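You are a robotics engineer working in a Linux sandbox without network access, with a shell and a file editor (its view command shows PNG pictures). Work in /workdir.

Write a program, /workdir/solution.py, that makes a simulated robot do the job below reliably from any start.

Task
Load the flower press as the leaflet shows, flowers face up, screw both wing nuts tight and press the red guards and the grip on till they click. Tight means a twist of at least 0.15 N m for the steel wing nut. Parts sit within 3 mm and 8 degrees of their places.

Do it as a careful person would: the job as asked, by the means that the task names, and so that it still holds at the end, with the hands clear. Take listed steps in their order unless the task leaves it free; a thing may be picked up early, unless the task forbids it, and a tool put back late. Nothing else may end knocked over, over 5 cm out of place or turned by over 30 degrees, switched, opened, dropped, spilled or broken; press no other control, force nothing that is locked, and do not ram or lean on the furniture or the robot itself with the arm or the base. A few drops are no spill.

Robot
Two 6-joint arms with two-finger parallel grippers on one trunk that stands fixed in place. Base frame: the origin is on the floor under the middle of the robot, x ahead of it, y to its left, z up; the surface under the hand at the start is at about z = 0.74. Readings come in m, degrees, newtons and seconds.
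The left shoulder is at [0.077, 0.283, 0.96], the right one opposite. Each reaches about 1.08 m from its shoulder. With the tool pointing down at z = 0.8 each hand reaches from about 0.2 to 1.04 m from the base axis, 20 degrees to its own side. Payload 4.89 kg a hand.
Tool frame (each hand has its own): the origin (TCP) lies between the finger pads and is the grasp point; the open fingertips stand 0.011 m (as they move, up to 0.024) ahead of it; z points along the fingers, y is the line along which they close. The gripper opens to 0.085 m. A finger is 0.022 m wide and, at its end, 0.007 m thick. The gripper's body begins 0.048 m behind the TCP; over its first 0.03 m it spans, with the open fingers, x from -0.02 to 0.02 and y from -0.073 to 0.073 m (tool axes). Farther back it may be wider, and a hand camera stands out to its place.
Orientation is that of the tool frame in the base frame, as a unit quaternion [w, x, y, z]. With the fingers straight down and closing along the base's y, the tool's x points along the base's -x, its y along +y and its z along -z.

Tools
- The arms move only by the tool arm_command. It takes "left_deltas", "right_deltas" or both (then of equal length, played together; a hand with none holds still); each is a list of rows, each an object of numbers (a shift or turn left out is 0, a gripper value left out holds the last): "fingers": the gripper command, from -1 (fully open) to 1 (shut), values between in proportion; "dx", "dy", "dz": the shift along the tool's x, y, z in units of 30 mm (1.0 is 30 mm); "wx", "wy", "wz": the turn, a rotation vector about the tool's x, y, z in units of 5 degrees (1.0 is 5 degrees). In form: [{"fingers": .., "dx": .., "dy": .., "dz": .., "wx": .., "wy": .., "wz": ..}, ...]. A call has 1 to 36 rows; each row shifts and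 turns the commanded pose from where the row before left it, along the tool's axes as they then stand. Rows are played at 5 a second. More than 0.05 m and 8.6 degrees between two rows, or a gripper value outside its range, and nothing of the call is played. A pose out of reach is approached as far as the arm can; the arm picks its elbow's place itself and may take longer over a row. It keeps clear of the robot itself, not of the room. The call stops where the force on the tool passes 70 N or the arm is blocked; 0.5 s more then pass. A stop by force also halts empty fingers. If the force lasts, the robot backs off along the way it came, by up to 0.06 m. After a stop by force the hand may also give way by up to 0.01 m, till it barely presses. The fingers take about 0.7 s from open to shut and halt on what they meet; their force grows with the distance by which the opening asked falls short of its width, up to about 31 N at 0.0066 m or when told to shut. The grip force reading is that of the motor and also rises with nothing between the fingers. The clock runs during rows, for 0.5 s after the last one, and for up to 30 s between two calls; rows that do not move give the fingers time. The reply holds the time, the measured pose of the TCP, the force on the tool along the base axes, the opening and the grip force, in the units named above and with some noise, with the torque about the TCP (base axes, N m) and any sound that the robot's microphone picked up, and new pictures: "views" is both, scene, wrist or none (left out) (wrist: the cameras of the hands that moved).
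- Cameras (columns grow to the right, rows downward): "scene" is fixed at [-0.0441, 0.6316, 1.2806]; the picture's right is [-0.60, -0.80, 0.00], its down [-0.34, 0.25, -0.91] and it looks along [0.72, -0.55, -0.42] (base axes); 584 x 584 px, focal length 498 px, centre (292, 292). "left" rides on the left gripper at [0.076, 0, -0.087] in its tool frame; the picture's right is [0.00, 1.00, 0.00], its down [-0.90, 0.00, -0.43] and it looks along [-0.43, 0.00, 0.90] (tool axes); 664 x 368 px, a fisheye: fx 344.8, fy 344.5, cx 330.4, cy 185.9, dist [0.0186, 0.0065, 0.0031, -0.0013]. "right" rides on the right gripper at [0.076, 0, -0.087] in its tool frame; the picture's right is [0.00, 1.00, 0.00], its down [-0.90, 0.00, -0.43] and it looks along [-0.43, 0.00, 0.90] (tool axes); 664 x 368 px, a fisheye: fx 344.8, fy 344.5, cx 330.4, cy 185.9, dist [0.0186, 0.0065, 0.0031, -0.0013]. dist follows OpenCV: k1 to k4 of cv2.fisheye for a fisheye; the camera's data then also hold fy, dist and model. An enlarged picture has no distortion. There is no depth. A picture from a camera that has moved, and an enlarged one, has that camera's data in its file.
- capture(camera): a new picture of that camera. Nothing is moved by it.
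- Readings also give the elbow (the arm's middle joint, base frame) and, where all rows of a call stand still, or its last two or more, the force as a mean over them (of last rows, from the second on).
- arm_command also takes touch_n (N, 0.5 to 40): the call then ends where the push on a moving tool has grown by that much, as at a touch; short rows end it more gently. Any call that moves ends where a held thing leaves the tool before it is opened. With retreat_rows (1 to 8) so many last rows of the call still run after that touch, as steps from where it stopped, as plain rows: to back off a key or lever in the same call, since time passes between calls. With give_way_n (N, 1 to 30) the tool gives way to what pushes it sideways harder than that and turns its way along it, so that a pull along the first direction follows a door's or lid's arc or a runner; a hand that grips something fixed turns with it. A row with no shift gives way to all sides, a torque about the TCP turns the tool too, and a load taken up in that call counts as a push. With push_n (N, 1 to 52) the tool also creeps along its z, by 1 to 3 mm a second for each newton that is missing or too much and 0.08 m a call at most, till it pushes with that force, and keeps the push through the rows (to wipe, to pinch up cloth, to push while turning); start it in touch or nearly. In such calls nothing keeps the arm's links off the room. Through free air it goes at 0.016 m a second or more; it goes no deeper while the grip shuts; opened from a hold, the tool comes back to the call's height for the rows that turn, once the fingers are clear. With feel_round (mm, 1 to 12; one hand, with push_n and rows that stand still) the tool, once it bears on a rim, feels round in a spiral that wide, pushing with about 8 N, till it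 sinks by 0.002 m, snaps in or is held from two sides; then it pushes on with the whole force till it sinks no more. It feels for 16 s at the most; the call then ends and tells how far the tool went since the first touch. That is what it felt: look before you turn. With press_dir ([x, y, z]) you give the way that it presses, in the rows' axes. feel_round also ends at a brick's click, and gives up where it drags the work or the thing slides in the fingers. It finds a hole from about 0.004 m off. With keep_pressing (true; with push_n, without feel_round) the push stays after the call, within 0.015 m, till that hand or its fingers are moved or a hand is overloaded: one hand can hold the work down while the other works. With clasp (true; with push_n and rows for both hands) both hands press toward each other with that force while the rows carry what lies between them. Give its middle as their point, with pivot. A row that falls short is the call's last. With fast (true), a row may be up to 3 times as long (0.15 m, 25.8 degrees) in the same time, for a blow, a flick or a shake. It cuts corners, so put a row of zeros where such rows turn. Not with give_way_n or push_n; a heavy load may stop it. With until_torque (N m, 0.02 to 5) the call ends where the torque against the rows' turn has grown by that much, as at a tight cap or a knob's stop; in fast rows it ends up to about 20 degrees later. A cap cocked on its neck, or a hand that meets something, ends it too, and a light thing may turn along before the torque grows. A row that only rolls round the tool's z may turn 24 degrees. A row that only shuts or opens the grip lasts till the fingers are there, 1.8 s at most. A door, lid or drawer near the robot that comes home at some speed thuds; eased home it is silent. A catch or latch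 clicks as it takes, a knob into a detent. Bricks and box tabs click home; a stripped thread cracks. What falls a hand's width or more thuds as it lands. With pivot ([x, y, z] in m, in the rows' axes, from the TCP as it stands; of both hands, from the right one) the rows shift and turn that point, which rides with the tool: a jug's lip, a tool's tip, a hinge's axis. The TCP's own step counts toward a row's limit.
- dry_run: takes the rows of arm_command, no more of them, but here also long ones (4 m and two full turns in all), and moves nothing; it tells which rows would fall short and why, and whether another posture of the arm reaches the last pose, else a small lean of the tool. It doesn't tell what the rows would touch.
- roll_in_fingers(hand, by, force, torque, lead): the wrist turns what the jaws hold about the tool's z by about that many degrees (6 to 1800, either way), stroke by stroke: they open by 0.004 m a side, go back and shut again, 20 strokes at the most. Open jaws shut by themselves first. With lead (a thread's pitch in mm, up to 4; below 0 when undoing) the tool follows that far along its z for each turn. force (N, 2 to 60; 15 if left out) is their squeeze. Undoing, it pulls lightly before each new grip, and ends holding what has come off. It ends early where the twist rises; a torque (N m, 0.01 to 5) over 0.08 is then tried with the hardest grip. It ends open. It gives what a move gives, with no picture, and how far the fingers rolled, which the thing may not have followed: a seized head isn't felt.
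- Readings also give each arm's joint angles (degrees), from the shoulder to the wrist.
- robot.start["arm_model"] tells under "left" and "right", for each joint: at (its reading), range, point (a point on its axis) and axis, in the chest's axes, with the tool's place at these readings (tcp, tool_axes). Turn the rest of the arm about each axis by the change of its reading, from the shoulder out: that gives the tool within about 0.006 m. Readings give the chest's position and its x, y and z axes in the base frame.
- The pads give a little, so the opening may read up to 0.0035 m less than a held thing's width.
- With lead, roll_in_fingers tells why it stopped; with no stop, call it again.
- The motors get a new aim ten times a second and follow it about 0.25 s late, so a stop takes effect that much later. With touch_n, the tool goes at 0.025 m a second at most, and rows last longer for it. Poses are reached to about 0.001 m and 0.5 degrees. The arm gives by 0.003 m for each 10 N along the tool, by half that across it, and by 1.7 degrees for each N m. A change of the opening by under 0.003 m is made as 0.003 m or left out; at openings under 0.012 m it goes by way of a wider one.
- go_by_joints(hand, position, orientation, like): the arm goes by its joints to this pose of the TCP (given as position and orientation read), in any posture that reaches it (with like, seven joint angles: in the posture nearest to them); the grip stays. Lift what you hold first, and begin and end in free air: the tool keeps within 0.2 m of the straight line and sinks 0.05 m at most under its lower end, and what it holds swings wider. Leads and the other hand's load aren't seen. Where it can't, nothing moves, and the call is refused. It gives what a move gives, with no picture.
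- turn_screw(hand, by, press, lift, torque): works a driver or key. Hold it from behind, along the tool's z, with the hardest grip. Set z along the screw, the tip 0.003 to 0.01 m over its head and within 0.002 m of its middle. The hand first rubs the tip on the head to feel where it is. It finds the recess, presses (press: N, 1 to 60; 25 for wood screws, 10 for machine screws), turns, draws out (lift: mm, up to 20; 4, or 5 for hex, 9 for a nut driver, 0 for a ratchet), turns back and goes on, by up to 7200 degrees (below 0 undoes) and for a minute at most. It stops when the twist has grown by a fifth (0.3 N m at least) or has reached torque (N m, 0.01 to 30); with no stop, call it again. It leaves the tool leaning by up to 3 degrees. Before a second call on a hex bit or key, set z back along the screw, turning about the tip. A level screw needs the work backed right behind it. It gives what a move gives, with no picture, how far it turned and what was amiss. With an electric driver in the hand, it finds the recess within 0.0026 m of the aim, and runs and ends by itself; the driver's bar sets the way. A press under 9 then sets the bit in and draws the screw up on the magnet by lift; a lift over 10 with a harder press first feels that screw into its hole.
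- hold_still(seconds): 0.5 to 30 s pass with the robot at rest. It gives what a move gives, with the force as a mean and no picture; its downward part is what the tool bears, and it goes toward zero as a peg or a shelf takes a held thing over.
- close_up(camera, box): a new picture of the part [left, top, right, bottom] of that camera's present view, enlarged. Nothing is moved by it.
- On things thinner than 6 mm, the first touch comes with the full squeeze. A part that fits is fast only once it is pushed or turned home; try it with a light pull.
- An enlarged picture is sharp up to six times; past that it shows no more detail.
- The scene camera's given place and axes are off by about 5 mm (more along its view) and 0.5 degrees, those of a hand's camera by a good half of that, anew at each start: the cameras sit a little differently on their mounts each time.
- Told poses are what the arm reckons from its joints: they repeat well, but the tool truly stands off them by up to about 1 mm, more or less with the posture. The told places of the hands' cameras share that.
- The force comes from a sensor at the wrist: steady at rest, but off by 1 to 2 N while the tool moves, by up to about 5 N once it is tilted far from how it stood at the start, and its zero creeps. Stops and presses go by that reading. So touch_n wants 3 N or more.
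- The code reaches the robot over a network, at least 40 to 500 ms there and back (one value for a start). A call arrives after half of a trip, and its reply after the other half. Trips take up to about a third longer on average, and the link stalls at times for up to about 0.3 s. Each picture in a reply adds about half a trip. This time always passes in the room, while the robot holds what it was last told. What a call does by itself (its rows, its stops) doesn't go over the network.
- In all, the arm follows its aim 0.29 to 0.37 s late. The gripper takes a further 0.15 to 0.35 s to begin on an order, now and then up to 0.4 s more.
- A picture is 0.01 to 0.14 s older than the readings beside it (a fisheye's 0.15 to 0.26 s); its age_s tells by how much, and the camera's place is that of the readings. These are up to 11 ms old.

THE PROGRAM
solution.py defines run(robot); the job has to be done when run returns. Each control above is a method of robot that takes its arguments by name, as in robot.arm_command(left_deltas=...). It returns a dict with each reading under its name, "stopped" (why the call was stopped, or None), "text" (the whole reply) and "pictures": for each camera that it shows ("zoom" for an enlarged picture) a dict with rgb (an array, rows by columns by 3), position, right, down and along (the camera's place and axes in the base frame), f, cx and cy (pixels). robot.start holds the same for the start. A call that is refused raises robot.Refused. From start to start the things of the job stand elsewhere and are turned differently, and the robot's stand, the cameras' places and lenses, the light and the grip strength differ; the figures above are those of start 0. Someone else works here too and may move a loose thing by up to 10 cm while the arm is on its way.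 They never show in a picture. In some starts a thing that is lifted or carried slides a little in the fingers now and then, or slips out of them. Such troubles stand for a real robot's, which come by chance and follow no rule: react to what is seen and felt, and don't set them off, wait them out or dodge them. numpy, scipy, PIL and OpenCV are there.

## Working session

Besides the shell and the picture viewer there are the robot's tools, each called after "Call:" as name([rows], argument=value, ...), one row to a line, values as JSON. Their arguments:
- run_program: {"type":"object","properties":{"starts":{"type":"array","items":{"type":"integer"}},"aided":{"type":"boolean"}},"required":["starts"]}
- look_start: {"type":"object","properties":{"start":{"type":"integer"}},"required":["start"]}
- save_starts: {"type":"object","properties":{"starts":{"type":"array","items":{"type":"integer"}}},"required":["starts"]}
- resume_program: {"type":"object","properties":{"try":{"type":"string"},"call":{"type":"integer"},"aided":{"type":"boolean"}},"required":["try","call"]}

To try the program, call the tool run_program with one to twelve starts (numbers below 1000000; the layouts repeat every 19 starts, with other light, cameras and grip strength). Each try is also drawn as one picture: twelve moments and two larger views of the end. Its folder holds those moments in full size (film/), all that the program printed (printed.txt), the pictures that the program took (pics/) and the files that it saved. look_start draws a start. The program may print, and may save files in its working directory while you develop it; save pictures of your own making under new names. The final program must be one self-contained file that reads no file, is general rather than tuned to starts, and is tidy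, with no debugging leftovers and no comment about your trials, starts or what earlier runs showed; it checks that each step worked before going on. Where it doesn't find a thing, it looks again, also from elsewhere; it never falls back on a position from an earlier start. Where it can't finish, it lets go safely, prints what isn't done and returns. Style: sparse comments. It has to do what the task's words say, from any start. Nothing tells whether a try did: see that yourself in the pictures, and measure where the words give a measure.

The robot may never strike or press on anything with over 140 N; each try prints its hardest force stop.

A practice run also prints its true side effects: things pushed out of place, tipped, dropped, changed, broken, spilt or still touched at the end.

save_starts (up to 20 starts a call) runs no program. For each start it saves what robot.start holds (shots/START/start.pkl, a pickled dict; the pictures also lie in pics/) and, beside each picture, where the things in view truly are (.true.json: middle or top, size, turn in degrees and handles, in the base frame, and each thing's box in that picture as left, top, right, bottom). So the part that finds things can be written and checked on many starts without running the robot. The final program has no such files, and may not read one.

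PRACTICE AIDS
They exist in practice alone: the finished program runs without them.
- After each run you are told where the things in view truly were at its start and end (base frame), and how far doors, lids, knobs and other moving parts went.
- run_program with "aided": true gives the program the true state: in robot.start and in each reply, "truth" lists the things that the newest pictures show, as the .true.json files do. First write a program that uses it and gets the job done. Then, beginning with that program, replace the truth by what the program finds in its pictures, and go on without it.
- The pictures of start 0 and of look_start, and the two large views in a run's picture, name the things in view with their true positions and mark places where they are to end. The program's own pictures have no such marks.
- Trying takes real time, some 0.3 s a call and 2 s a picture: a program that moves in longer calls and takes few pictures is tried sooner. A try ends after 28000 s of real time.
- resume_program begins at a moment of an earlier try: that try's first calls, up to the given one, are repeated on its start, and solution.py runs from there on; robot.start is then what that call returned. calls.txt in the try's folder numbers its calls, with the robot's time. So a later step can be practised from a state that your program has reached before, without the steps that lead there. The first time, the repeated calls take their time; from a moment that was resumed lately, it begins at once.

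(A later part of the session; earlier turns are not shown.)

```bash
cd /workdir; cat src/a_geo.py src/b_cam.py src/c_shapes.py src/d_fit.py
```

```text
"""Loads the flower press, tightens its wing nuts and presses on the guards and the grip."""
import copy
import itertools
from collections import Counter, namedtuple
from functools import cache, cached_property

import cv2
import numpy as np
from scipy import ndimage
from scipy.spatial import ConvexHull
from scipy.spatial.distance import cdist
from scipy.spatial.transform import Rotation

MM = 0.001
X, Y, Z = np.eye(3)
TABLE = 0.74


def unit(v):
    v = np.asarray(v, float)
    return v / (np.linalg.norm(v, axis=-1, keepdims=True) + 1e-12)


def turn(axis, degrees):
    return Rotation.from_rotvec(unit(axis) * np.radians(degrees)).as_matrix()


def swing(a, b):
    """The shortest turn that takes direction a to direction b."""
    return turn(np.cross(a, b), angle(a, b))


def angle(a, b):
    return np.degrees(np.arccos(np.clip(unit(a) @ unit(b), -1, 1)))


def wrap(degrees, period=360):
    return (degrees + period / 2) % period - period / 2


def heading(v):
    return np.degrees(np.arctan2(v[1], v[0]))


def without(v, axis):
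    """The direction of v without its part along this axis."""
    return unit(v - axis * (v @ axis))


def apart(a, b):
    return float(np.linalg.norm(np.asarray(a)[:2] - np.asarray(b)[:2]))


class Pose:
    def __init__(self, p=(0, 0, 0), R=None):
        self.p = np.array(p, float)
        self.R = np.eye(3) if R is None else np.array(R, float)

    def __mul__(self, other):
        return Pose(self(other.p), self.R @ other.R)

    def __call__(self, points):
        return np.asarray(points, float) @ self.R.T + self.p

    def inverse(self):
        return Pose(-self.R.T @ self.p, self.R.T)

    def shifted(self, by):
        return Pose(self.p + by, self.R)

    def nudged(self, step):
        """Moved by three millimetre and three degree values along and about its own axes."""
        return self * Pose(np.asarray(step[:3]) * MM, Rotation.from_rotvec(np.radians(step[3:])).as_matrix())


def axes(y, z):
    return np.stack([np.cross(y, z), y, z], 1)


def downward(yaw=0.0, tilt=0.0):
    """Tool axes with the fingers down; a positive tilt swings them toward the camera's side."""
    return turn(Z, yaw) @ np.diag([-1.0, 1.0, -1.0]) @ turn(Y, tilt)


# ---------------------------------------------------------------- cameras

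CAMERA_MOUNT = Pose([0.076, 0, -0.087], np.array([[0, 1, 0], [-0.9025, 0, -0.4308], [-0.4308, 0, 0.9025]]).T)


class View:
    def __init__(self, picture, error, tool=None, opening=None):
        axes = np.array([picture[k] for k in ('right', 'down', 'along')], float).T
        self.told = Pose(picture['position'], Rotation.from_matrix(axes).as_matrix())
        self.tool, self.opening, self.error = tool, opening, error
        self.correct()
        self.rgb = picture['rgb']
        self.f = picture['f']
        self.centre = np.array([picture['cx'], picture['cy']])
        self.dist = picture.get('dist')

    def correct(self):
        self.pose = self.told.nudged(self.error)

    def project(self, points):
        q = (points - self.pose.p) @ self.pose.R
        if self.dist is None:
            return self.centre + self.f * q[..., :2] / np.maximum(q[..., 2:], 1e-6)
        t = np.arctan2(np.linalg.norm(q[..., :2], axis=-1, keepdims=True), q[..., 2:])
        bend = 1 + sum(k * t ** (2 * i + 2) for i, k in enumerate(self.dist))
        return self.centre + self.f * t * bend * unit(q[..., :2])

    def rays(self, pixels):
        q = (np.asarray(pixels, float) - self.centre) / self.f
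        return np.concatenate([q, np.ones_like(q[..., :1])], -1) @ self.pose.R.T

    def on_level(self, pixels, z):
        rays, eye = self.rays(pixels), self.pose.p
        return eye + rays * (z - eye[2]) / rays[..., 2:]


# ---------------------------------------------------------------- the parts (sizes in mm, z = 0 at each part's foot)

def ring(radius, z, x=0.0, n=28):
    t = np.linspace(0, 2 * np.pi, n, endpoint=False)
    return np.stack([x + radius * np.cos(t), radius * np.sin(t), np.full(n, float(z))], 1) * MM


def lathe(*profile, x=0.0):
    return np.vstack([ring(radius, z, x) for radius, z in profile])


def box(xs, ys, zs):
    return np.array(list(itertools.product(xs, ys, zs)), float) * MM


def slab(length, width, height, corner):
    rounded = lathe((corner, 0), (corner, height))[::2]
    return np.vstack([rounded + offset for offset in box((corner - length / 2, length / 2 - corner),
                                                         (corner - width / 2, width / 2 - corner), (0,))])


def wing(side):
    outline = ((6.8, 2.4), (11.8, 4.3), (18.6, 12), (17.8, 17.7), (13.3, 17.7), (6.6, 9))
    return np.array([(side * x, y, z) for x, z in outline for y in (-1.8, 1.8)]) * MM


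def skin(piece):
    """Points on a convex piece's surface, about 5 mm apart."""
    spans = [np.linspace(low, high, int((high - low) / MM / 5) + 2) for low, high in zip(piece.min(0), piece.max(0))]
    points, faces = box(*spans) / MM, ConvexHull(piece).equations
    outside = (points @ faces[:, :3].T + faces[:, 3]).max(1)
    return np.vstack([points[(outside < 0.3 * MM) & (outside > -2.5 * MM)], piece[::max(1, len(piece) // 25)]])


class Shape:
    """Convex pieces whose joint outline is seen, rims on its faces, screens that hide them, and further shapes."""

    def __init__(self, pieces, rims=(), screens=(), extras=()):
        self.pieces, self.rims, self.screens, self.extras = list(pieces), list(rims), list(screens), list(extras)
        self.points = np.vstack(self.pieces)
        self.size = np.ptp(self.points, axis=0)
        self.middle = (self.points.min(0) + self.points.max(0)) / 2

    @cached_property
    def cloud(self):
        return np.vstack([skin(piece) for piece in self.pieces + self.screens])

    def behind(self, screens):
        return Shape(self.pieces, self.rims, self.screens + list(screens), self.extras)


STUD_X, STUD_TOP, BASE_TOP, SHEET, STACK_TOP = 61, 100, 16, 3.96, 63.6
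BOARDS = ('sheet', 'top', 'base')


def stud(foot, x=0.0):
    return Shape([lathe((2.85, foot), (2.85, STUD_TOP - 1.2), (1.8, STUD_TOP), x=x)], [ring(1.8, STUD_TOP, x)])


def press_shape(parts=()):
    """The press with these parts, whose poses are given in its frame."""
    level = BASE_TOP + sum(SHEET if part.kind == 'sheet' else 12 for part in parts if part.kind in BOARDS)
    fittings = [piece for part in parts if part.kind not in BOARDS for piece in part.pieces()]
    studs = [stud(level, x) for x in (-STUD_X, STUD_X)]
    screens = [s.points for s in studs] + fittings
    extras = [s.behind(fittings) for s in studs]
    extras += [Shape(part.pieces(), map(part.pose, part.shape.rims), screens) for part in parts if part.kind == 'top']
    board = np.vstack([slab(170, 56, BASE_TOP - 1.5, 2), slab(167.5, 53.5, BASE_TOP, 2)])
    stack = [slab(157, 48.5, level, 2) if level > 60 else slab(151, 46.5, level, 2)] * bool(parts)
    return Shape([board], screens=stack + screens, extras=extras)


SHAPES = {
    'base': press_shape(),
    'sheet': Shape([slab(150, 45, 4, 2)], [ring(3.75, 4, x) for x in (-STUD_X, STUD_X)]),
    'top': Shape([slab(156, 48, 12, 3)], [ring(3.75, 12, x) for x in (-STUD_X, 0, STUD_X)]),
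    'washer': Shape([lathe((11.6, 0), (12, 0.4), (12, 4.6), (11.6, 5))], [ring(4.4, 0), ring(4.4, 5)]),
    'nut': Shape([lathe((7.2, 0), (7.2, 9)), wing(-1), wing(1)], [ring(3.1, 0), ring(3.1, 9)]),
    'guard': Shape([lathe((7, 0), (7, 13), (4, 16))], [ring(4, 16), ring(3, 0)]),
    'grip': Shape([lathe((3, 0), (3.9, 1), (3.9, 10)), lathe((8, 10), (8, 18.2)),
                   lathe((8, 18.2), (14, 22.2), (14, 30), (9.3, 35))], [ring(9.3, 35)]),
}
SHAPES['head'] = Shape(SHAPES['grip'].pieces[1:], SHAPES['grip'].rims)


class Thing:
    def __init__(self, kind, pose, name=None, quality=0.0):
        self.kind, self.pose, self.name, self.quality = kind, pose, name or kind, quality
        self.shape, self.step = SHAPES[kind], None

    @property
    def middle(self):
        return self.pose(self.shape.middle)

    def at(self, pose):
        other = copy.copy(self)
        other.pose = pose
        return other

    def pieces(self):
        return [self.pose(piece) for piece in self.shape.pieces + self.shape.screens]

    def cloud(self):
        return self.pose(self.shape.cloud)


def finger_reach(opening):
    """How far the fingertips stand ahead of the TCP."""
    return 0.011 + 0.0572 * (np.sqrt(1 - ((opening / 2 - 0.0052) / 0.0572) ** 2) - 0.758)


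def gripper_boxes(opening):
    """The hand as boxes (x range, y range, z range in mm of the tool frame): body, wrist, camera, then the fingers."""
    half, tip = opening / 2 / MM, finger_reach(opening) / MM
    boxes = [((-20, 20), (-45, 45), (-78, -48)), ((-40, 40), (-45, 45), (-300, -78)), ((40, 98), (-18, 18), (-112, -70))]
    for s in (-1, 1):
        boxes += [((-11, 11), sorted((s * half, s * (half + 7.5))), (tip - 38, tip)),
                  ((-9, 9), sorted((s * half, s * (half + 14))), (tip - 38, tip - 7)),
                  ((-14, 14), sorted((s * half, s * (half + 31))), (-75, tip - 36))]
    return np.array(boxes, float)


# ---------------------------------------------------------------- fitting a shape to the edges in pictures

def covered(view, pieces, margin=0):
    """A mask of the pixels that these convex pieces (base frame) cover."""
    mask = np.zeros(view.rgb.shape[:2], np.uint8)
    camera = view.pose
    for piece in pieces:
        piece = piece[(piece - camera.p) @ camera.R[:, 2] > 0.005]
        if len(piece) > 2:
            pixels = np.clip(view.project(piece), -9000, 9000)
            cv2.fillConvexPoly(mask, cv2.convexHull(np.round(pixels * 8).astype(np.int32)), 1, shift=3)
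    if margin:
        mask = ndimage.maximum_filter(mask, 2 * int(margin) + 1)
    return mask > 0


def lookup(image, pixels, outside=0):
    x, y = np.moveaxis(np.round(pixels).astype(int), -1, 0)
    inside = (x >= 0) & (y >= 0) & (x < image.shape[1]) & (y < image.shape[0])
    return np.where(inside, image[np.where(inside, y, 0), np.where(inside, x, 0)], outside)


def prepare(view):
    """Adds to a view its smoothed picture and the mask of what the hand hides."""
    fingers = [view.tool(box(*b)) for b in gripper_boxes(view.opening)[3:]]
    view.hidden = covered(view, fingers, max(3, view.f * 0.008))
    view.smooth = cv2.GaussianBlur(np.sqrt(view.rgb.astype(np.float32) + 8) * 16, (0, 0), 0.9)
    view.channels = None
    return view


def masked(view, thing):
    other = copy.copy(view)
    other.hidden = view.hidden | covered(view, thing.pieces(), max(3, view.f * 0.008))
    return other


def hull(piece, pose, view):
    pixels = view.project(pose(piece)).astype(np.float32)
    order = cv2.convexHull(pixels, returnPoints=False)[:, 0]
    return piece[order], pixels[order]


def within(polygon, pixels, margin):
    sides = np.roll(polygon, -1, 0) - polygon
    inward = unit(sides[:, ::-1] * [-1, 1])
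    return (np.einsum('psk,sk->ps', pixels[:, None] - polygon, inward) > -margin).all(1)


def outline(shape, pose, view, samples=260):
    """Points (part frame) on the visible outline and rims, with their normals in the picture."""
    solids = [hull(piece, pose, view) for piece in shape.pieces]
    screens = [hull(piece, pose, view)[1] for piece in shape.screens]
    eye = pose.inverse()(view.pose.p)
    loops = solids + [(rim, view.project(pose(rim))) for rim in shape.rims
                      if unit(eye - rim[0])[2] * np.sign(rim[0, 2] - shape.middle[2] + 1e-6) > 0.15]
    lengths = [np.linalg.norm(np.roll(pixels, -1, 0) - pixels, axis=1) for _, pixels in loops]
    spacing = sum(map(np.sum, lengths)) / samples
    found = [outline(extra, pose, view, samples // 3) for extra in shape.extras]
    for i, ((corners, pixels), length) in enumerate(zip(loops, lengths)):
        ends, solid = np.cumsum(length), i < len(solids)
        along = np.arange(0, ends[-1], max(1.5, spacing if solid else spacing / 3))
        k = np.searchsorted(ends, along, side='right')
        after = (k + 1) % len(corners)
        share = 1 - (ends[k] - along) / (length[k] + 1e-9)
        points = corners[k] + share[:, None] * (corners[after] - corners[k])
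        seen = view.project(pose(points))
        keep = ~lookup(view.hidden, seen, True)
        for other in screens + [polygon for j, (_, polygon) in enumerate(solids) if solid and j != i]:
            keep &= ~within(other, seen, 1.5)
        found.append((points[keep], unit((pixels[after] - pixels[k])[:, ::-1] * [1, -1])[keep]))
    return tuple(map(np.vstack, zip(*found)))


def find_edges(view, pixels, normals, reach):
    """For each point: where along its normal, within reach pixels, the best edge lies, and its strength."""
    stride = max(0.5, reach / 12)
    offsets = np.arange(-reach - 3 * stride, reach + 3.1 * stride, stride)
    profile = 0
    for side in (-1.5, 0, 1.5):
        at = pixels[:, None] + normals[:, None] * offsets[:, None] + (normals[:, ::-1] * [side, -side])[:, None]
        profile = profile + cv2.remap(view.smooth, at.astype(np.float32), None, cv2.INTER_LINEAR,
                                      borderMode=cv2.BORDER_REPLICATE) / 3
    slope = ndimage.gaussian_filter1d(profile, 0.8, axis=1, order=1) / stride
    grey = slope.mean(2, keepdims=True)
    slope = np.sqrt(grey[..., 0] ** 2 + 3 * np.sum((slope - grey) ** 2, 2))
    peaks = (slope[:, 1:-1] >= slope[:, :-2]) & (slope[:, 1:-1] > slope[:, 2:])
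    merit = np.sqrt(slope[:, 1:-1]) * peaks * np.exp(-0.5 * (offsets[1:-1] / reach) ** 2)
    k, rows = merit.argmax(1) + 1, np.arange(len(pixels))
    a, b, c = slope[rows, k - 1], slope[rows, k], slope[rows, k + 1]
    shift = np.clip(0.5 * (a - c) / np.minimum(a - 2 * b + c, -1e-6), -0.5, 0.5)
    return offsets[k] + shift * stride, b * peaks[rows, k - 1]


def edge_marks(shape, pose, view, reach):
    """Outline points, their normals, the edges found within reach (m), and pixels per metre."""
    points, normals = outline(shape, pose, view)
    if len(points) < 8:
        return None
    pixels = view.project(pose(points))
    scale = view.f / max(0.02, np.mean((pose(points) - view.pose.p) @ view.pose.R[:, 2]))
    offset, strength = find_edges(view, pixels, normals, max(2.0, reach * scale))
    return points, normals, pixels + normals * offset[:, None], np.minimum(1, strength / 2), scale


def misfit(marks, pose, view):
    points, normals, edges, weight, scale = marks
    return np.sum((view.project(pose(points)) - edges) * normals, 1) / scale


def improve(errors, strength, step):
    """One robust Gauss-Newton step; the unknowns are in units of how far they may be off."""
    slopes = np.stack([errors(step + 0.01 * e) for e in np.eye(len(step))], 1)
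    now = errors(step)
    slopes, change = (slopes - now[:, None]) / 0.01, np.zeros(len(step))
    for _ in range(6):
        weighted = slopes.T * (0.1 * strength / (1 + (now + slopes @ change) ** 2) ** 2)
        change = -np.linalg.solve(weighted @ slopes + np.eye(len(step)), weighted @ now + step)
    return step + change


def pivot_of(shape, pose, frame):
    pivot = Pose(pose(shape.middle), pose.R if frame is None else frame)
    return pivot, pivot.inverse() * pose


def fit(shape, pose, views, freedom, reaches=(4, 2.5, 1.5, 1, 0.6), frame=None):
    """The pose that best lays the shape on the edges, and the share of its outline that lies on one.

    freedom: how far the first pose may be off, in mm along and degrees about the part's or the frame's axes.
    """
    (pivot, inner), step = pivot_of(shape, pose, frame), np.zeros(6)
    place = lambda step: pivot.nudged(step * freedom) * inner
    for reach in np.array(reaches) * MM:
        found = [(m, v) for v in views for m in [edge_marks(shape, place(step), v, reach)] if m]
        if not found:
            return pose, 0.0
        errors = lambda s: np.concatenate([misfit(m, p, v) for p in [place(s)] for m, v in found]) / (0.35 * reach)
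        step = improve(errors, np.concatenate([m[3] for m, _ in found]), step)
    return place(step), agreement(shape, place(step), views)


def agreement(shape, pose, views):
    hits = []
    for view in views:
        marks = edge_marks(shape, pose, view, 2.5 * MM)
        if marks:
            near = np.abs(misfit(marks, pose, view)) < max(0.5 * MM, 1 / marks[4])
            hits.append(near * marks[3])
    return float(np.concatenate(hits).mean()) if hits else 0.0
```

```bash
cd /workdir; cat src/e_find.py dev/dbg.py
```

```text
# ---------------------------------------------------------------- finding things

BINS = 12


def gradients(image):
    """Edge strength (0 to 1, soft shadows left out) and the direction across the edge."""
    gx, gy = (cv2.Sobel(image, cv2.CV_32F, dx, 1 - dx, scale=1 / 8) for dx in (1, 0))
    product = lambda a, b: cv2.transform(a * b, np.full((1, 3), 3.0)) - 8 / 9 * (a @ np.ones(3, 'f')) * (b @ np.ones(3, 'f'))
    along, across = product(gx, gx) - product(gy, gy), 2 * product(gx, gy)
    strength = np.hypot(along, across) ** 0.5
    strength = np.maximum(strength - 0.7 * cv2.GaussianBlur(strength, (0, 0), 2.5), 0)
    return strength ** 2 / (strength ** 2 + 4), np.arctan2(across, along) / 2


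def facing(direction, radians):
    """Near 1 where the direction is within some 15 degrees of this one."""
    square = np.cos(direction - np.float32(radians)) ** 2
    fourth = square * square
    return fourth * fourth * fourth


def edge_channels(view):
    """Maps of about 1 mm a pixel that tell how near an edge of each direction is, and their scale."""
    if view.channels is None:
        scale = min(1, (view.pose.p[2] - TABLE) / MM / view.f)
        strength, direction = gradients(cv2.resize(view.smooth, None, fx=scale, fy=scale, interpolation=cv2.INTER_AREA))
        maps = [cv2.dilate(strength * facing(direction, k * np.pi / BINS), np.ones((3, 3))) for k in range(BINS)]
        view.channels = cv2.GaussianBlur(np.stack(maps, -1), (0, 0), 1.0), scale
    return view.channels


def sees(view, points):
    return ~lookup(view.hidden, view.project(points), True)


def showing(views, points, most=4):
    shares = [(sees(view, points).mean() / (1 + np.linalg.norm(view.pose.p - points.mean(0))), view) for view in views]
    return [view for share, view in sorted(shares, key=lambda s: -s[0])[:most] if share > 0.3]


def from_above(view, image, grid):
    return cv2.remap(image, view.project(grid).astype(np.float32), None, cv2.INTER_LINEAR)


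def level_grid(centre, reach, z, step):
    steps = np.arange(-reach, reach + step / 2, step)
    return np.stack(np.broadcast_arrays(centre[0] + steps[None], centre[1] + steps[:, None], z), -1)


def in_work_area(points):
    return (points[..., 0] > 0.4) & (points[..., 0] < 1.1) & (np.abs(points[..., 1]) < 0.68)


def peaks(score, size, floor, most):
    rows, columns = np.nonzero((score == cv2.dilate(score, np.ones((size, size)))) & (score > floor))
    return sorted(zip(rows, columns), key=lambda at: -score[at])[:most]


def oblongs(view, size, z):
    """Scores and poses of the outlines of about this length and width that the view shows on this level."""
    step, middle = 1.5 * MM, view.on_level(np.array(view.hidden.shape[::-1]) / 2, z)
    grid = level_grid(middle, min(0.27, 0.8 * np.linalg.norm(middle - view.pose.p)), z, step)
    seen = cv2.erode(sees(view, grid).astype(np.float32), np.ones((5, 5)))
    strength, direction = gradients(from_above(view, cv2.GaussianBlur(view.smooth, (0, 0), view.f / 800), grid))
    n = len(grid)
    best, best_yaw = np.zeros((n, n), np.float32), np.zeros((n, n))
    for yaw in range(0, 180, 3):
        rotation = cv2.getRotationMatrix2D(((n - 1) / 2, (n - 1) / 2), yaw, 1)
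        score = 1
        for axis, order, slack, power in ((0, 1, 3, 1 / 3), (1, -1, 7, 1 / 6)):
            response = strength * facing(direction, np.radians(yaw + 90 - 90 * axis)) * seen + 0.12 * (1 - seen)
            response = cv2.dilate(cv2.warpAffine(response, rotation, (n, n)), np.ones((3, 1)[::order]))
            response = cv2.blur(response, (int(0.85 * size[axis] / step) | 1, 1)[::order])
            response = 0.8 * cv2.dilate(response, np.ones((slack, 1)[::order])) + 0.2 * response + 1e-3
            half = round(size[1 - axis] / 2 / step)
            score = score * cv2.pow(np.roll(response, half, axis) * np.roll(response, -half, axis), power)
        score = cv2.warpAffine(score, rotation, (n, n), flags=cv2.INTER_LINEAR | cv2.WARP_INVERSE_MAP)
        best_yaw[score > best] = yaw
        best = np.maximum(best, score)
    return [(best[at], Pose(grid[at], turn(Z, best_yaw[at]))) for at in peaks(best * seen * in_work_area(grid), 17, 0.4, 10)]


def lumps(views, grid, known):
    """Places of the grid where edges of all directions gather, outside the known things."""
    total, count = np.zeros(grid.shape[:2], np.float32), 0.3
    for view in views:
        channels, scale = edge_channels(view)
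        blocked = view.hidden | covered(view, [piece for thing in known for piece in thing.pieces()], 4 / scale)
        clear = cv2.resize(np.float32(~blocked), channels.shape[1::-1])[..., None]
        pooled = cv2.GaussianBlur(channels * clear, (0, 0), 7)
        roundness = cv2.resize(np.exp(np.log(pooled + 1e-3).mean(2)), view.hidden.shape[::-1])
        seen = sees(view, grid)
        total, count = total + from_above(view, roundness, grid) * seen, count + seen
    score = cv2.GaussianBlur(np.float32(total / count), (0, 0), 1.5) * in_work_area(grid)
    return [grid[at] for at in peaks(score, 11, 0.09, 200)]


def search(shape, pose, views, spread, rounds, frame=None, count=400):
    """The pose within the spread (mm and degrees along and about the part's axes) whose outline meets most edges."""
    random, spread, score = np.random.default_rng(0), np.array(spread, float), 0.0
    for _ in range(rounds):
        pivot, inner = pivot_of(shape, pose, frame)
        steps = random.uniform(-1, 1, (count, 6)) * spread * (np.arange(count) > 0)[:, None]
        turns = pivot.R @ Rotation.from_rotvec(np.radians(steps[:, 3:])).as_matrix()
        places = pivot(steps[:, :3] * MM)
        total, weight = np.zeros(count), 15.0
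        for view in views:
            points, normals = outline(shape, pose, view, 50)
            channels, scale = edge_channels(view)
            pixels = view.project(inner(points) @ turns.transpose(0, 2, 1) + places[:, None]) * scale + scale / 2
            x, y = np.moveaxis(np.clip(pixels, 0, np.array(channels.shape[1::-1]) - 1).astype(int), -1, 0)
            bins = np.round(np.arctan2(normals[:, 1], normals[:, 0]) / np.pi * BINS).astype(int) % BINS
            total += channels[y, x, bins].sum(1)
            weight += len(points)
        k = total.argmax()
        pose, score, spread = Pose(places[k], turns[k]) * inner, total[k] / weight, spread / 2
    return pose, score


def best_of(shape, guesses, views, finalists=3, frame=None):
    """The best pose near any of these (pose, spread) guesses, and its quality from 0 to 1."""
    rough = [search(shape, pose, views, spread, 1, frame) + (np.array(spread),) for pose, spread in guesses]
    results = []
    for pose, _, spread in sorted(rough, key=lambda r: -r[1])[:finalists]:
        pose, score = search(shape, pose, views, spread * 0.6, 2, frame)
        pose, share = fit(shape, pose, views, np.minimum(spread, (2, 2, 2, 8, 8, 8)), (2, 1.2, 0.8, 0.6), frame)
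        results.append((pose, (score + share) / 2))
    return max(results, key=lambda r: r[1])


def calibrate(things, views):
    """Finds how one hand's camera truly sits, together with the poses of these things."""
    first, step = [thing.pose for thing in things], np.zeros(6 + 6 * len(things))
    pairs = [(thing, view) for thing in things for view in views if sees(view, thing.pose(thing.shape.points)).mean() > 0.4]

    def apply(step):
        views[0].error[:] = step[:6] * (3, 3, 6, 0.5, 0.5, 0.5)
        for view in views:
            view.correct()
        for thing, pose, own in zip(things, first, step[6:].reshape(-1, 6)):
            thing.pose = pose.nudged(8 * own)

    found = [(edge_marks(t.shape, best_of(t.shape, [(t.pose, (18, 14, 8, 3, 2, 2))], [v])[0], v, 1.5 * MM), t, v) for t, v in pairs]
    for reach in np.array((20, 8, 4, 2.5, 1.5, 1, 0.6)) * MM:
        if reach < 3 * MM:
            found = [(edge_marks(t.shape, t.pose, v, reach), t, v) for t, v in pairs]
        found = [entry for entry in found if entry[0]]
        errors = lambda s: apply(s) or np.concatenate([misfit(m, t.pose, v) for m, t, v in found]) / (0.35 * reach)
        step = improve(errors, np.concatenate([m[3] for m, _, _ in found]), step)
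        apply(step)
    return np.percentile([agreement(thing.shape, thing.pose, [view]) for thing, view in pairs], 25)


def tint(rgb):
    """Log red over green, log blue over green, and log green."""
    logs = np.log(rgb.astype(np.float32) + 8)
    return np.stack([logs[..., 0] - logs[..., 1], logs[..., 2] - logs[..., 1], logs[..., 1]], -1)


def wood(view):
    tints = tint(view.rgb[::6, ::6][~view.hidden[::6, ::6]])
    likely = tints[(np.abs(tints[:, 0] - 0.15) < 0.13) & (np.abs(tints[:, 1] + 0.32) < 0.17) & (tints[:, 2] > 4.6)]
    return np.median(np.vstack([likely] + [(0.12, -0.28, 5.2)] * 200), 0)


FLOWERS = {'pink': (-0.21, -0.69, -0.55), 'yellow': (-0.14, -0.25, -1.39),
           'blue': (-1.35, -1.01, -0.48), 'purple': (-0.85, -1.2, -0.58)}


def flower_on(sheet, views):
    """The colour of the flower on a sheet's upper face and the end that it points to, or None."""
    points = box(range(-46, 47), range(-16, 17), (4,))
    along, marks = [], []
    for view in views:
        seen = points[sees(view, sheet.pose(points))]
        if len(seen) > len(points) / 3:
            logs = np.log(from_above(view, view.rgb, sheet.pose(seen)[None])[0].astype(float) + 8)
            along.append(seen[:, 0])
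            marks.append(logs - np.median(logs[logs.sum(1) >= np.median(logs.sum(1))], 0))
    if not marks:
        return None
    along, marks = np.concatenate(along), np.vstack(marks)
    leaves = (marks[:, 1] - np.maximum(marks[:, 0], marks[:, 2]) > 0.12) & (marks[:, 1] < -0.15)
    petals = (marks.min(1) < -0.4) & ~leaves & (np.ptp(marks, axis=1) > 0.25)
    if min(leaves.mean(), petals.mean()) < 0.015:
        return None
    colour = np.median(marks[petals], 0)
    return min(FLOWERS, key=lambda name: angle(colour, FLOWERS[name])), np.sign(along[petals].mean() - along[leaves].mean())


def identify(thing, views):
    """Whether the thing has the colours of its kind. A sheet gets its name, and its x toward the flower."""
    tints = []
    for view in views:
        inside = covered(view, [thing.pose(piece) for piece in thing.shape.pieces]) & ~view.hidden
        inside = cv2.erode(inside.view(np.uint8), np.ones((3, 3))) > 0
        if inside.sum() > 20:
            tints.append(np.median(tint(view.rgb[inside][::3]), 0) - wood(view))
    if not tints:
        return False
    (red, blue, light), bluest, yellowest = np.median(tints, 0), np.max(tints, 0)[1], np.min(tints, 0)[1]
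    green, dark = red < -0.3 and blue < 0.22, red > 0.15 and light < -0.55 and blue > -0.3
    if thing.kind == 'sheet' and not green:
        name, end = flower_on(thing, views) or ('divider' if red > 0.04 and yellowest < -0.12 else 'blank', 1)
        thing.name, thing.pose = name, thing.pose * Pose(R=turn(Z, 180 * (end < 0)))
    return {'sheet': not (green or dark), 'base': dark, 'top': green, 'guard': red > 0.55,
            'nut': red < 0.04 and bluest > 0.1, 'washer': -0.15 < red < 0.55 and yellowest < -0.6,
            'grip': abs(red) < 0.17 and -0.4 < blue < 0.05}[thing.kind]


def lying(yaw):
    return turn(Z, yaw) @ turn(X, 90)


YAWS = range(0, 360, 30)
RESTS = {
    'washer': [(np.eye(3), (8, 8, 6, 40, 40, 0))] + [(lying(yaw), (8, 6, 8, 15, 15, 0)) for yaw in YAWS[:6]],
    'nut': [(lying(yaw), (8, 4, 8, 10, 15, 15)) for yaw in YAWS] + [(turn(Z, yaw), (8, 8, 4, 5, 5, 15)) for yaw in YAWS[:6]],
    'guard': [(R, (7, 7, 4, 5, 5, 0)) for R in (np.eye(3), turn(X, 180))] + [(lying(yaw), (7, 4, 7, 5, 15, 0)) for yaw in YAWS],
    'grip': [(lying(yaw), (10, 4, 13, 15, 15, 0)) for yaw in YAWS] + [(R, (10, 10, 6, 5, 5, 0)) for R in (np.eye(3), turn(X, 180))],
}
SURE = {'sheet': 0.6, 'top': 0.6, 'base': 0.5, 'washer': 0.5, 'nut': 0.52, 'guard': 0.45, 'grip': 0.47}


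def examine(thing, views):
    """Takes the thing's pose anew from views of about its place. Tells whether it is there."""
    shape = thing.shape
    if thing.kind in BOARDS:
        guesses = [(thing.pose, (8, 8, 3, 1, 1, 4) if thing.kind == 'base' else (8, 5, 8, roll, roll / 2, 3)) for roll in (4, 24)]
    else:
        guesses = [(thing.pose, (3, 3, 3, 8, 8, 8 * (thing.kind == 'nut')))]
        guesses += [(Pose(thing.middle, R) * Pose(-shape.middle), spread) for R, spread in RESTS[thing.kind]]
    thing.pose, thing.quality = best_of(shape, guesses, views, 5 if thing.kind == 'grip' else 3)
    if thing.kind == 'washer' and thing.pose.R[2, 2] < 0:
        thing.pose = thing.pose * Pose(2 * shape.middle, turn(X, 180))
    return thing.quality > SURE[thing.kind] and identify(thing, views)


def distinct(things):
    kept = []
    for thing in sorted(things, key=lambda thing: -thing.quality):
        if not any(np.linalg.norm(other.middle - thing.middle) < min(0.02, thing.shape.size[0]) for other in kept):
            kept.append(thing)
    return kept


def coincide(thing, other):
    """Whether the two would take up the same room."""
    if thing.kind in BOARDS and other.kind not in BOARDS:
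        return False
    inside = np.abs(other.pose.inverse()(thing.middle) - other.shape.middle) < other.shape.size / 2 + 0.001
    return inside.all() or thing.kind == other.kind and thing.name == other.name and np.linalg.norm(thing.middle - other.middle) < 0.012


def find_boards(kinds, views, levels):
    """The boards of these kinds that the views show with their upper faces about on these levels."""
    sizes = {kind: tuple(SHAPES['base' if kind == 'base' else 'sheet'].size) for kind in kinds}
    outlines = {size: [o for view in views for z in levels for o in oblongs(view, size, z)] for size in set(sizes.values())}
    things = []
    for kind in kinds:
        drop = Z * (SHAPES[kind].size[2] if kind != 'top' else 0.005)
        for thing in distinct(Thing(kind, pose.shifted(-drop), quality=score) for score, pose in outlines[sizes[kind]]):
            seeing = showing(views, thing.pose(thing.shape.points))
            if identify(thing, seeing[:1]) and examine(thing, seeing):
                things.append(thing)
    return distinct(things)


def find_press(press, parts, views):
    """The press's pose, by the outline of whatever lies on top of it."""
    board = ([press] + [part for part in parts if part.kind in BOARDS])[-1]
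    z = TABLE + board.shape.size[2] + (0 if board is press else board.pose.p[2])
    found = [pose for view in views for _, pose in oblongs(view, board.shape.size, z)] + [press.pose]
    yaw = heading(press.pose.R[:, 0])
    guesses = [(Pose([*pose.p[:2], TABLE], turn(Z, yaw + wrap(heading(pose.R[:, 0]) - yaw, 180))), (7, 5, 0.5, 0, 0, 4))
               for pose in found if apart(pose.p, press.pose.p) < 0.25]
    return best_of(press.shape, guesses, views, 5)[0]


def find_small(kinds, views, spots):
    things = []
    for spot, kind in itertools.product(spots, kinds):
        thing = Thing(kind, Pose(spot + Z * 0.005 * (kind == 'grip') - SHAPES[kind].middle))
        seeing = showing(views, spot + box((-15, 15), (-15, 15), (0,)), 3)
        if seeing and examine(thing, seeing):
            things.append(thing)
    return distinct(things)


class Ground:
    """A map of the table: where it is bare, how high rails and unknown things are, and what stands behind the work."""
    STEP, RAIL, LUMP = 3 * MM, 8 * MM, 19 * MM

    def __init__(self):
        self.grid = level_grid((0.75, 0), 0.7, TABLE + 0.004, self.STEP)
        self.height = np.zeros(self.grid.shape[:2])
        self.inside = np.zeros(self.height.shape, bool)
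        self.table, self.walls = self.inside.copy(), np.zeros((0, 3))

    def cells(self, points):
        return (np.asarray(points)[..., :2] - self.grid[0, 0, :2]) / self.STEP

    def fill(self, points):
        mask = np.zeros(self.height.shape, np.uint8)
        return cv2.fillConvexPoly(mask, cv2.convexHull(np.round(self.cells(points)).astype(np.int32)), 1) > 0

    def update(self, views, things, whole):
        edges, foreign, count = (np.zeros(self.height.shape) for _ in range(3))
        for view in views:
            blocked = view.hidden | covered(view, [piece for thing in things for piece in thing.pieces()], view.f / 60)
            seen = ~lookup(blocked, view.project(self.grid), True)
            edges += seen * from_above(view, cv2.dilate(gradients(view.smooth)[0], np.ones((5, 5))), self.grid)
            foreign += seen * (np.abs(tint(from_above(view, view.rgb, self.grid)) - wood(view))[..., :2].max(2) > 0.13)
            count += seen
        solid = lambda mask, size: ndimage.binary_opening(ndimage.binary_closing(mask, np.ones((3, 3))), np.ones((size, size)))
        rough, foreign = solid(edges > 0.4 * count, 4), foreign > 0.7 * count
        self.height = np.where(count > 0, np.where(rough & solid(foreign, 4), self.LUMP, self.RAIL * rough), self.height)
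        for thing in things:
            cloud = thing.cloud()
            self.height[self.fill(cloud)] = self.RAIL * (thing.middle[2] - TABLE > thing.shape.middle[2] + 0.003
                                                         and thing.kind in ('sheet', 'top', 'washer'))
        if whole:
            cloud, foreign = np.vstack([thing.cloud() for thing in things]), solid(foreign, 11)
            among = self.fill(cloud)
            self.inside |= self.fill(box(*np.stack([cloud.min(0), cloud.max(0)], 1)) / MM) & ~foreign | among
            tall = foreign & ~among & (self.grid[..., 0] > np.median([thing.middle[0] for thing in things]) + 0.1)
            self.table = among | (ndimage.distance_transform_edt(~among) * self.STEP < 0.22) & ~ndimage.maximum_filter(foreign, 7)
            rise = 3 * ndimage.distance_transform_edt(tall) * self.STEP
            self.walls = (self.grid + Z * rise[..., None])[::3, ::3][(tall & (rise < 0.25))[::3, ::3]]

    def points(self, height):
        return self.grid[(self.height == height) & self.inside] * [1, 1, 0] + Z * (TABLE + height)

    def bareness(self, things):
        """For each cell, how far the table is bare around it."""
        taken = (self.height > 0) | ~self.inside
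        for thing in things:
            taken |= self.fill(thing.cloud())
        return ndimage.distance_transform_edt(~taken) * self.STEP


import pickle,time,sys,traceback,inspect as _inspect
LOG=[]; OUT=open('log.txt','w'); STATE=dict(t=0,calls=0,depth=0); FITS=[]
np.set_printoptions(precision=2,suppress=True,linewidth=250)
def say(*a): print('%6.1f #%d'%(STATE['t'],STATE['calls']),' '*STATE['depth'],*a,file=OUT,flush=True)
def ps(p): return '(%.1f %.1f %.1f y%.1f t%.1f)'%(*(p.p*1000),heading(p.R[:,0]),angle(p.R[:,2],Z))
def tp(p): return '(%.1f %.1f %.1f y%.0f t%.1f)'%(*(p.p*1000),lean_and_yaw(p.R)[1],angle(p.R[:,2],-Z))
def brief(x):
    if isinstance(x,Thing): return '%s%s q%.2f'%(x.name,ps(x.pose),x.quality)
    if isinstance(x,Pose): return ps(x)
    if isinstance(x,Arm): return x.name
    if isinstance(x,Move): return 'Move[%s c%.1f d%.1f drop%d to%s]'%(x.arm.name,x.cost,x.grasp.depth,x.drop,ps(x.place.pose))
    if isinstance(x,Step): return '%s@%d,%.0f'%x
    if isinstance(x,View): return 'v%d'%x.n
    if isinstance(x,(list,tuple)): return '['+','.join(map(brief,x))+']' if len(x)<9 else '[%d]'%len(x)
    if isinstance(x,float): return '%.3f'%x
    return '' if callable(x) else str(x)
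class Spy:
    def __init__(s,r): s.r=r; s.start=r.start; s.Refused=r.Refused
    def __getattr__(s,n):
        def f(**k):
            r=getattr(s.r,n)(**k); STATE['calls']+=1; STATE['t']=r.get('time',STATE['t']); STATE['truth']=r.get('truth',None)
            extra=[l[:150] for l in r['text'].split('\n') if l and not l.startswith(('left','right','chest','time','truth'))] if n=='arm_command' else []
            if extra or 'push_n' in k or 'until_torque' in k:
                h='left' if 'left_deltas' in k else 'right'
                say('.',h[0],{a:b for a,b in k.items() if 'deltas' not in a and a!='press_dir'},np.round(np.array(r[h+'_position'])*1e3,1),'F',r[h+'_contact_force'],'M',r[h+'_moment'],'w',r[h+'_grip_width'],*extra)
            return r
        return f
_look=Arm.look
def _dlook(self,*a,**k):
    v=_look(self,*a,**k); v.n=len(LOG)
    LOG.append(dict(position=v.told.p,right=v.told.R[:,0],down=v.told.R[:,1],along=v.told.R[:,2],f=v.f,cx=v.centre[0],cy=v.centre[1],
        enc=cv2.imencode('.jpg',v.rgb,[1,94,cv2.IMWRITE_JPEG_SAMPLING_FACTOR,cv2.IMWRITE_JPEG_SAMPLING_FACTOR_444])[1],tag=sys._getframe(1).f_code.co_name,hand=self.name,tool=(v.tool.p,v.tool.R),opening=v.opening,error=self.camera_error.copy(),time=self.reply['time'],truth=STATE.get('truth')))
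    return v
Arm.look=_dlook
def _mark(name):
    f=globals()[name]
    def g(shape,start,views,*a,**k):
        r=f(shape,start,views,*a,**k); who=sys._getframe(1).f_code.co_name
        if who not in('best_of','<listcomp>','calibrate') and sys._getframe(2).f_code.co_name not in('find_boards','find_small'):
            p0=start if name=='fit' else start[0][0]; m=shape.middle
            say('~',who,name,brief(views),'q%.2f'%r[1],'d',(r[0](m)-p0(m))*1e3,'rot',np.degrees(Rotation.from_matrix(r[0].R@p0.R.T).as_rotvec()).round(1))
            for v in views: FITS.append((v.n,who,r[1],r[0](outline(shape,r[0],v)[0])))
        return r
    globals()[name]=g
_mark('fit'); _mark('best_of')
def _wrap(cls,name,enter=True):
    f=getattr(cls,name)
    def g(self,*a,**k):
        if enter: say('>',name,*map(brief,a))
        STATE['depth']+=1
        try: r=f(self,*a,**k)
        except Exception as e:
            STATE['depth']-=1; say('!',name,repr(e)); raise
        STATE['depth']-=1
        if name=='take': say('= took',brief(a[1].arm.load),'tool',tp(a[1].arm.pose),'w',a[1].arm.opening)
        elif name=='release': say('= release',brief(r),'rel',ps(STATE['job'].press.pose.inverse()*r.pose),'tool',tp(a[0].pose))
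        elif name=='calibrate': say('= cal',a[0].camera_error)
        elif name in('look_around','search'): say('= things',*['\n      '+brief(t) for t in self.known()] if name=='look_around' else '','missing',dict(self.missing()))
        elif name=='see_press': say('= press',ps(self.press.pose))
        elif name=='inspect': say('= inspect',r,brief(a[0]))
        elif r is not None or not enter: say('=',name,brief(r))
        return r
    setattr(cls,name,g)
for n in('look_around','search','look_for_lost','calibrate','clear_round','take','set_down','put_on','recover','load','tighten','press_home','withdraw'): _wrap(Job,n)
for n in('inspect','see_part','see_press','release','detour','nearer_press'): _wrap(Job,n,False)
_init=Job.__init__
def _dinit(self,robot): _init(self,robot); STATE['job']=self
Job.__init__=_dinit
_run=run
def run(robot):
    t0=time.time()
    try: _run(Spy(robot))
    except Exception: traceback.print_exc(); say(traceback.format_exc())
    finally:
        pickle.dump(LOG,open('log.pkl','wb')); pickle.dump(FITS,open('fits.pkl','wb'))
        print('END t=%.0f calls=%d pics=%d real=%.0f left=%d'%(STATE['t'],STATE['calls'],len(LOG),time.time()-t0,len(STATE['job'].todo)))
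```

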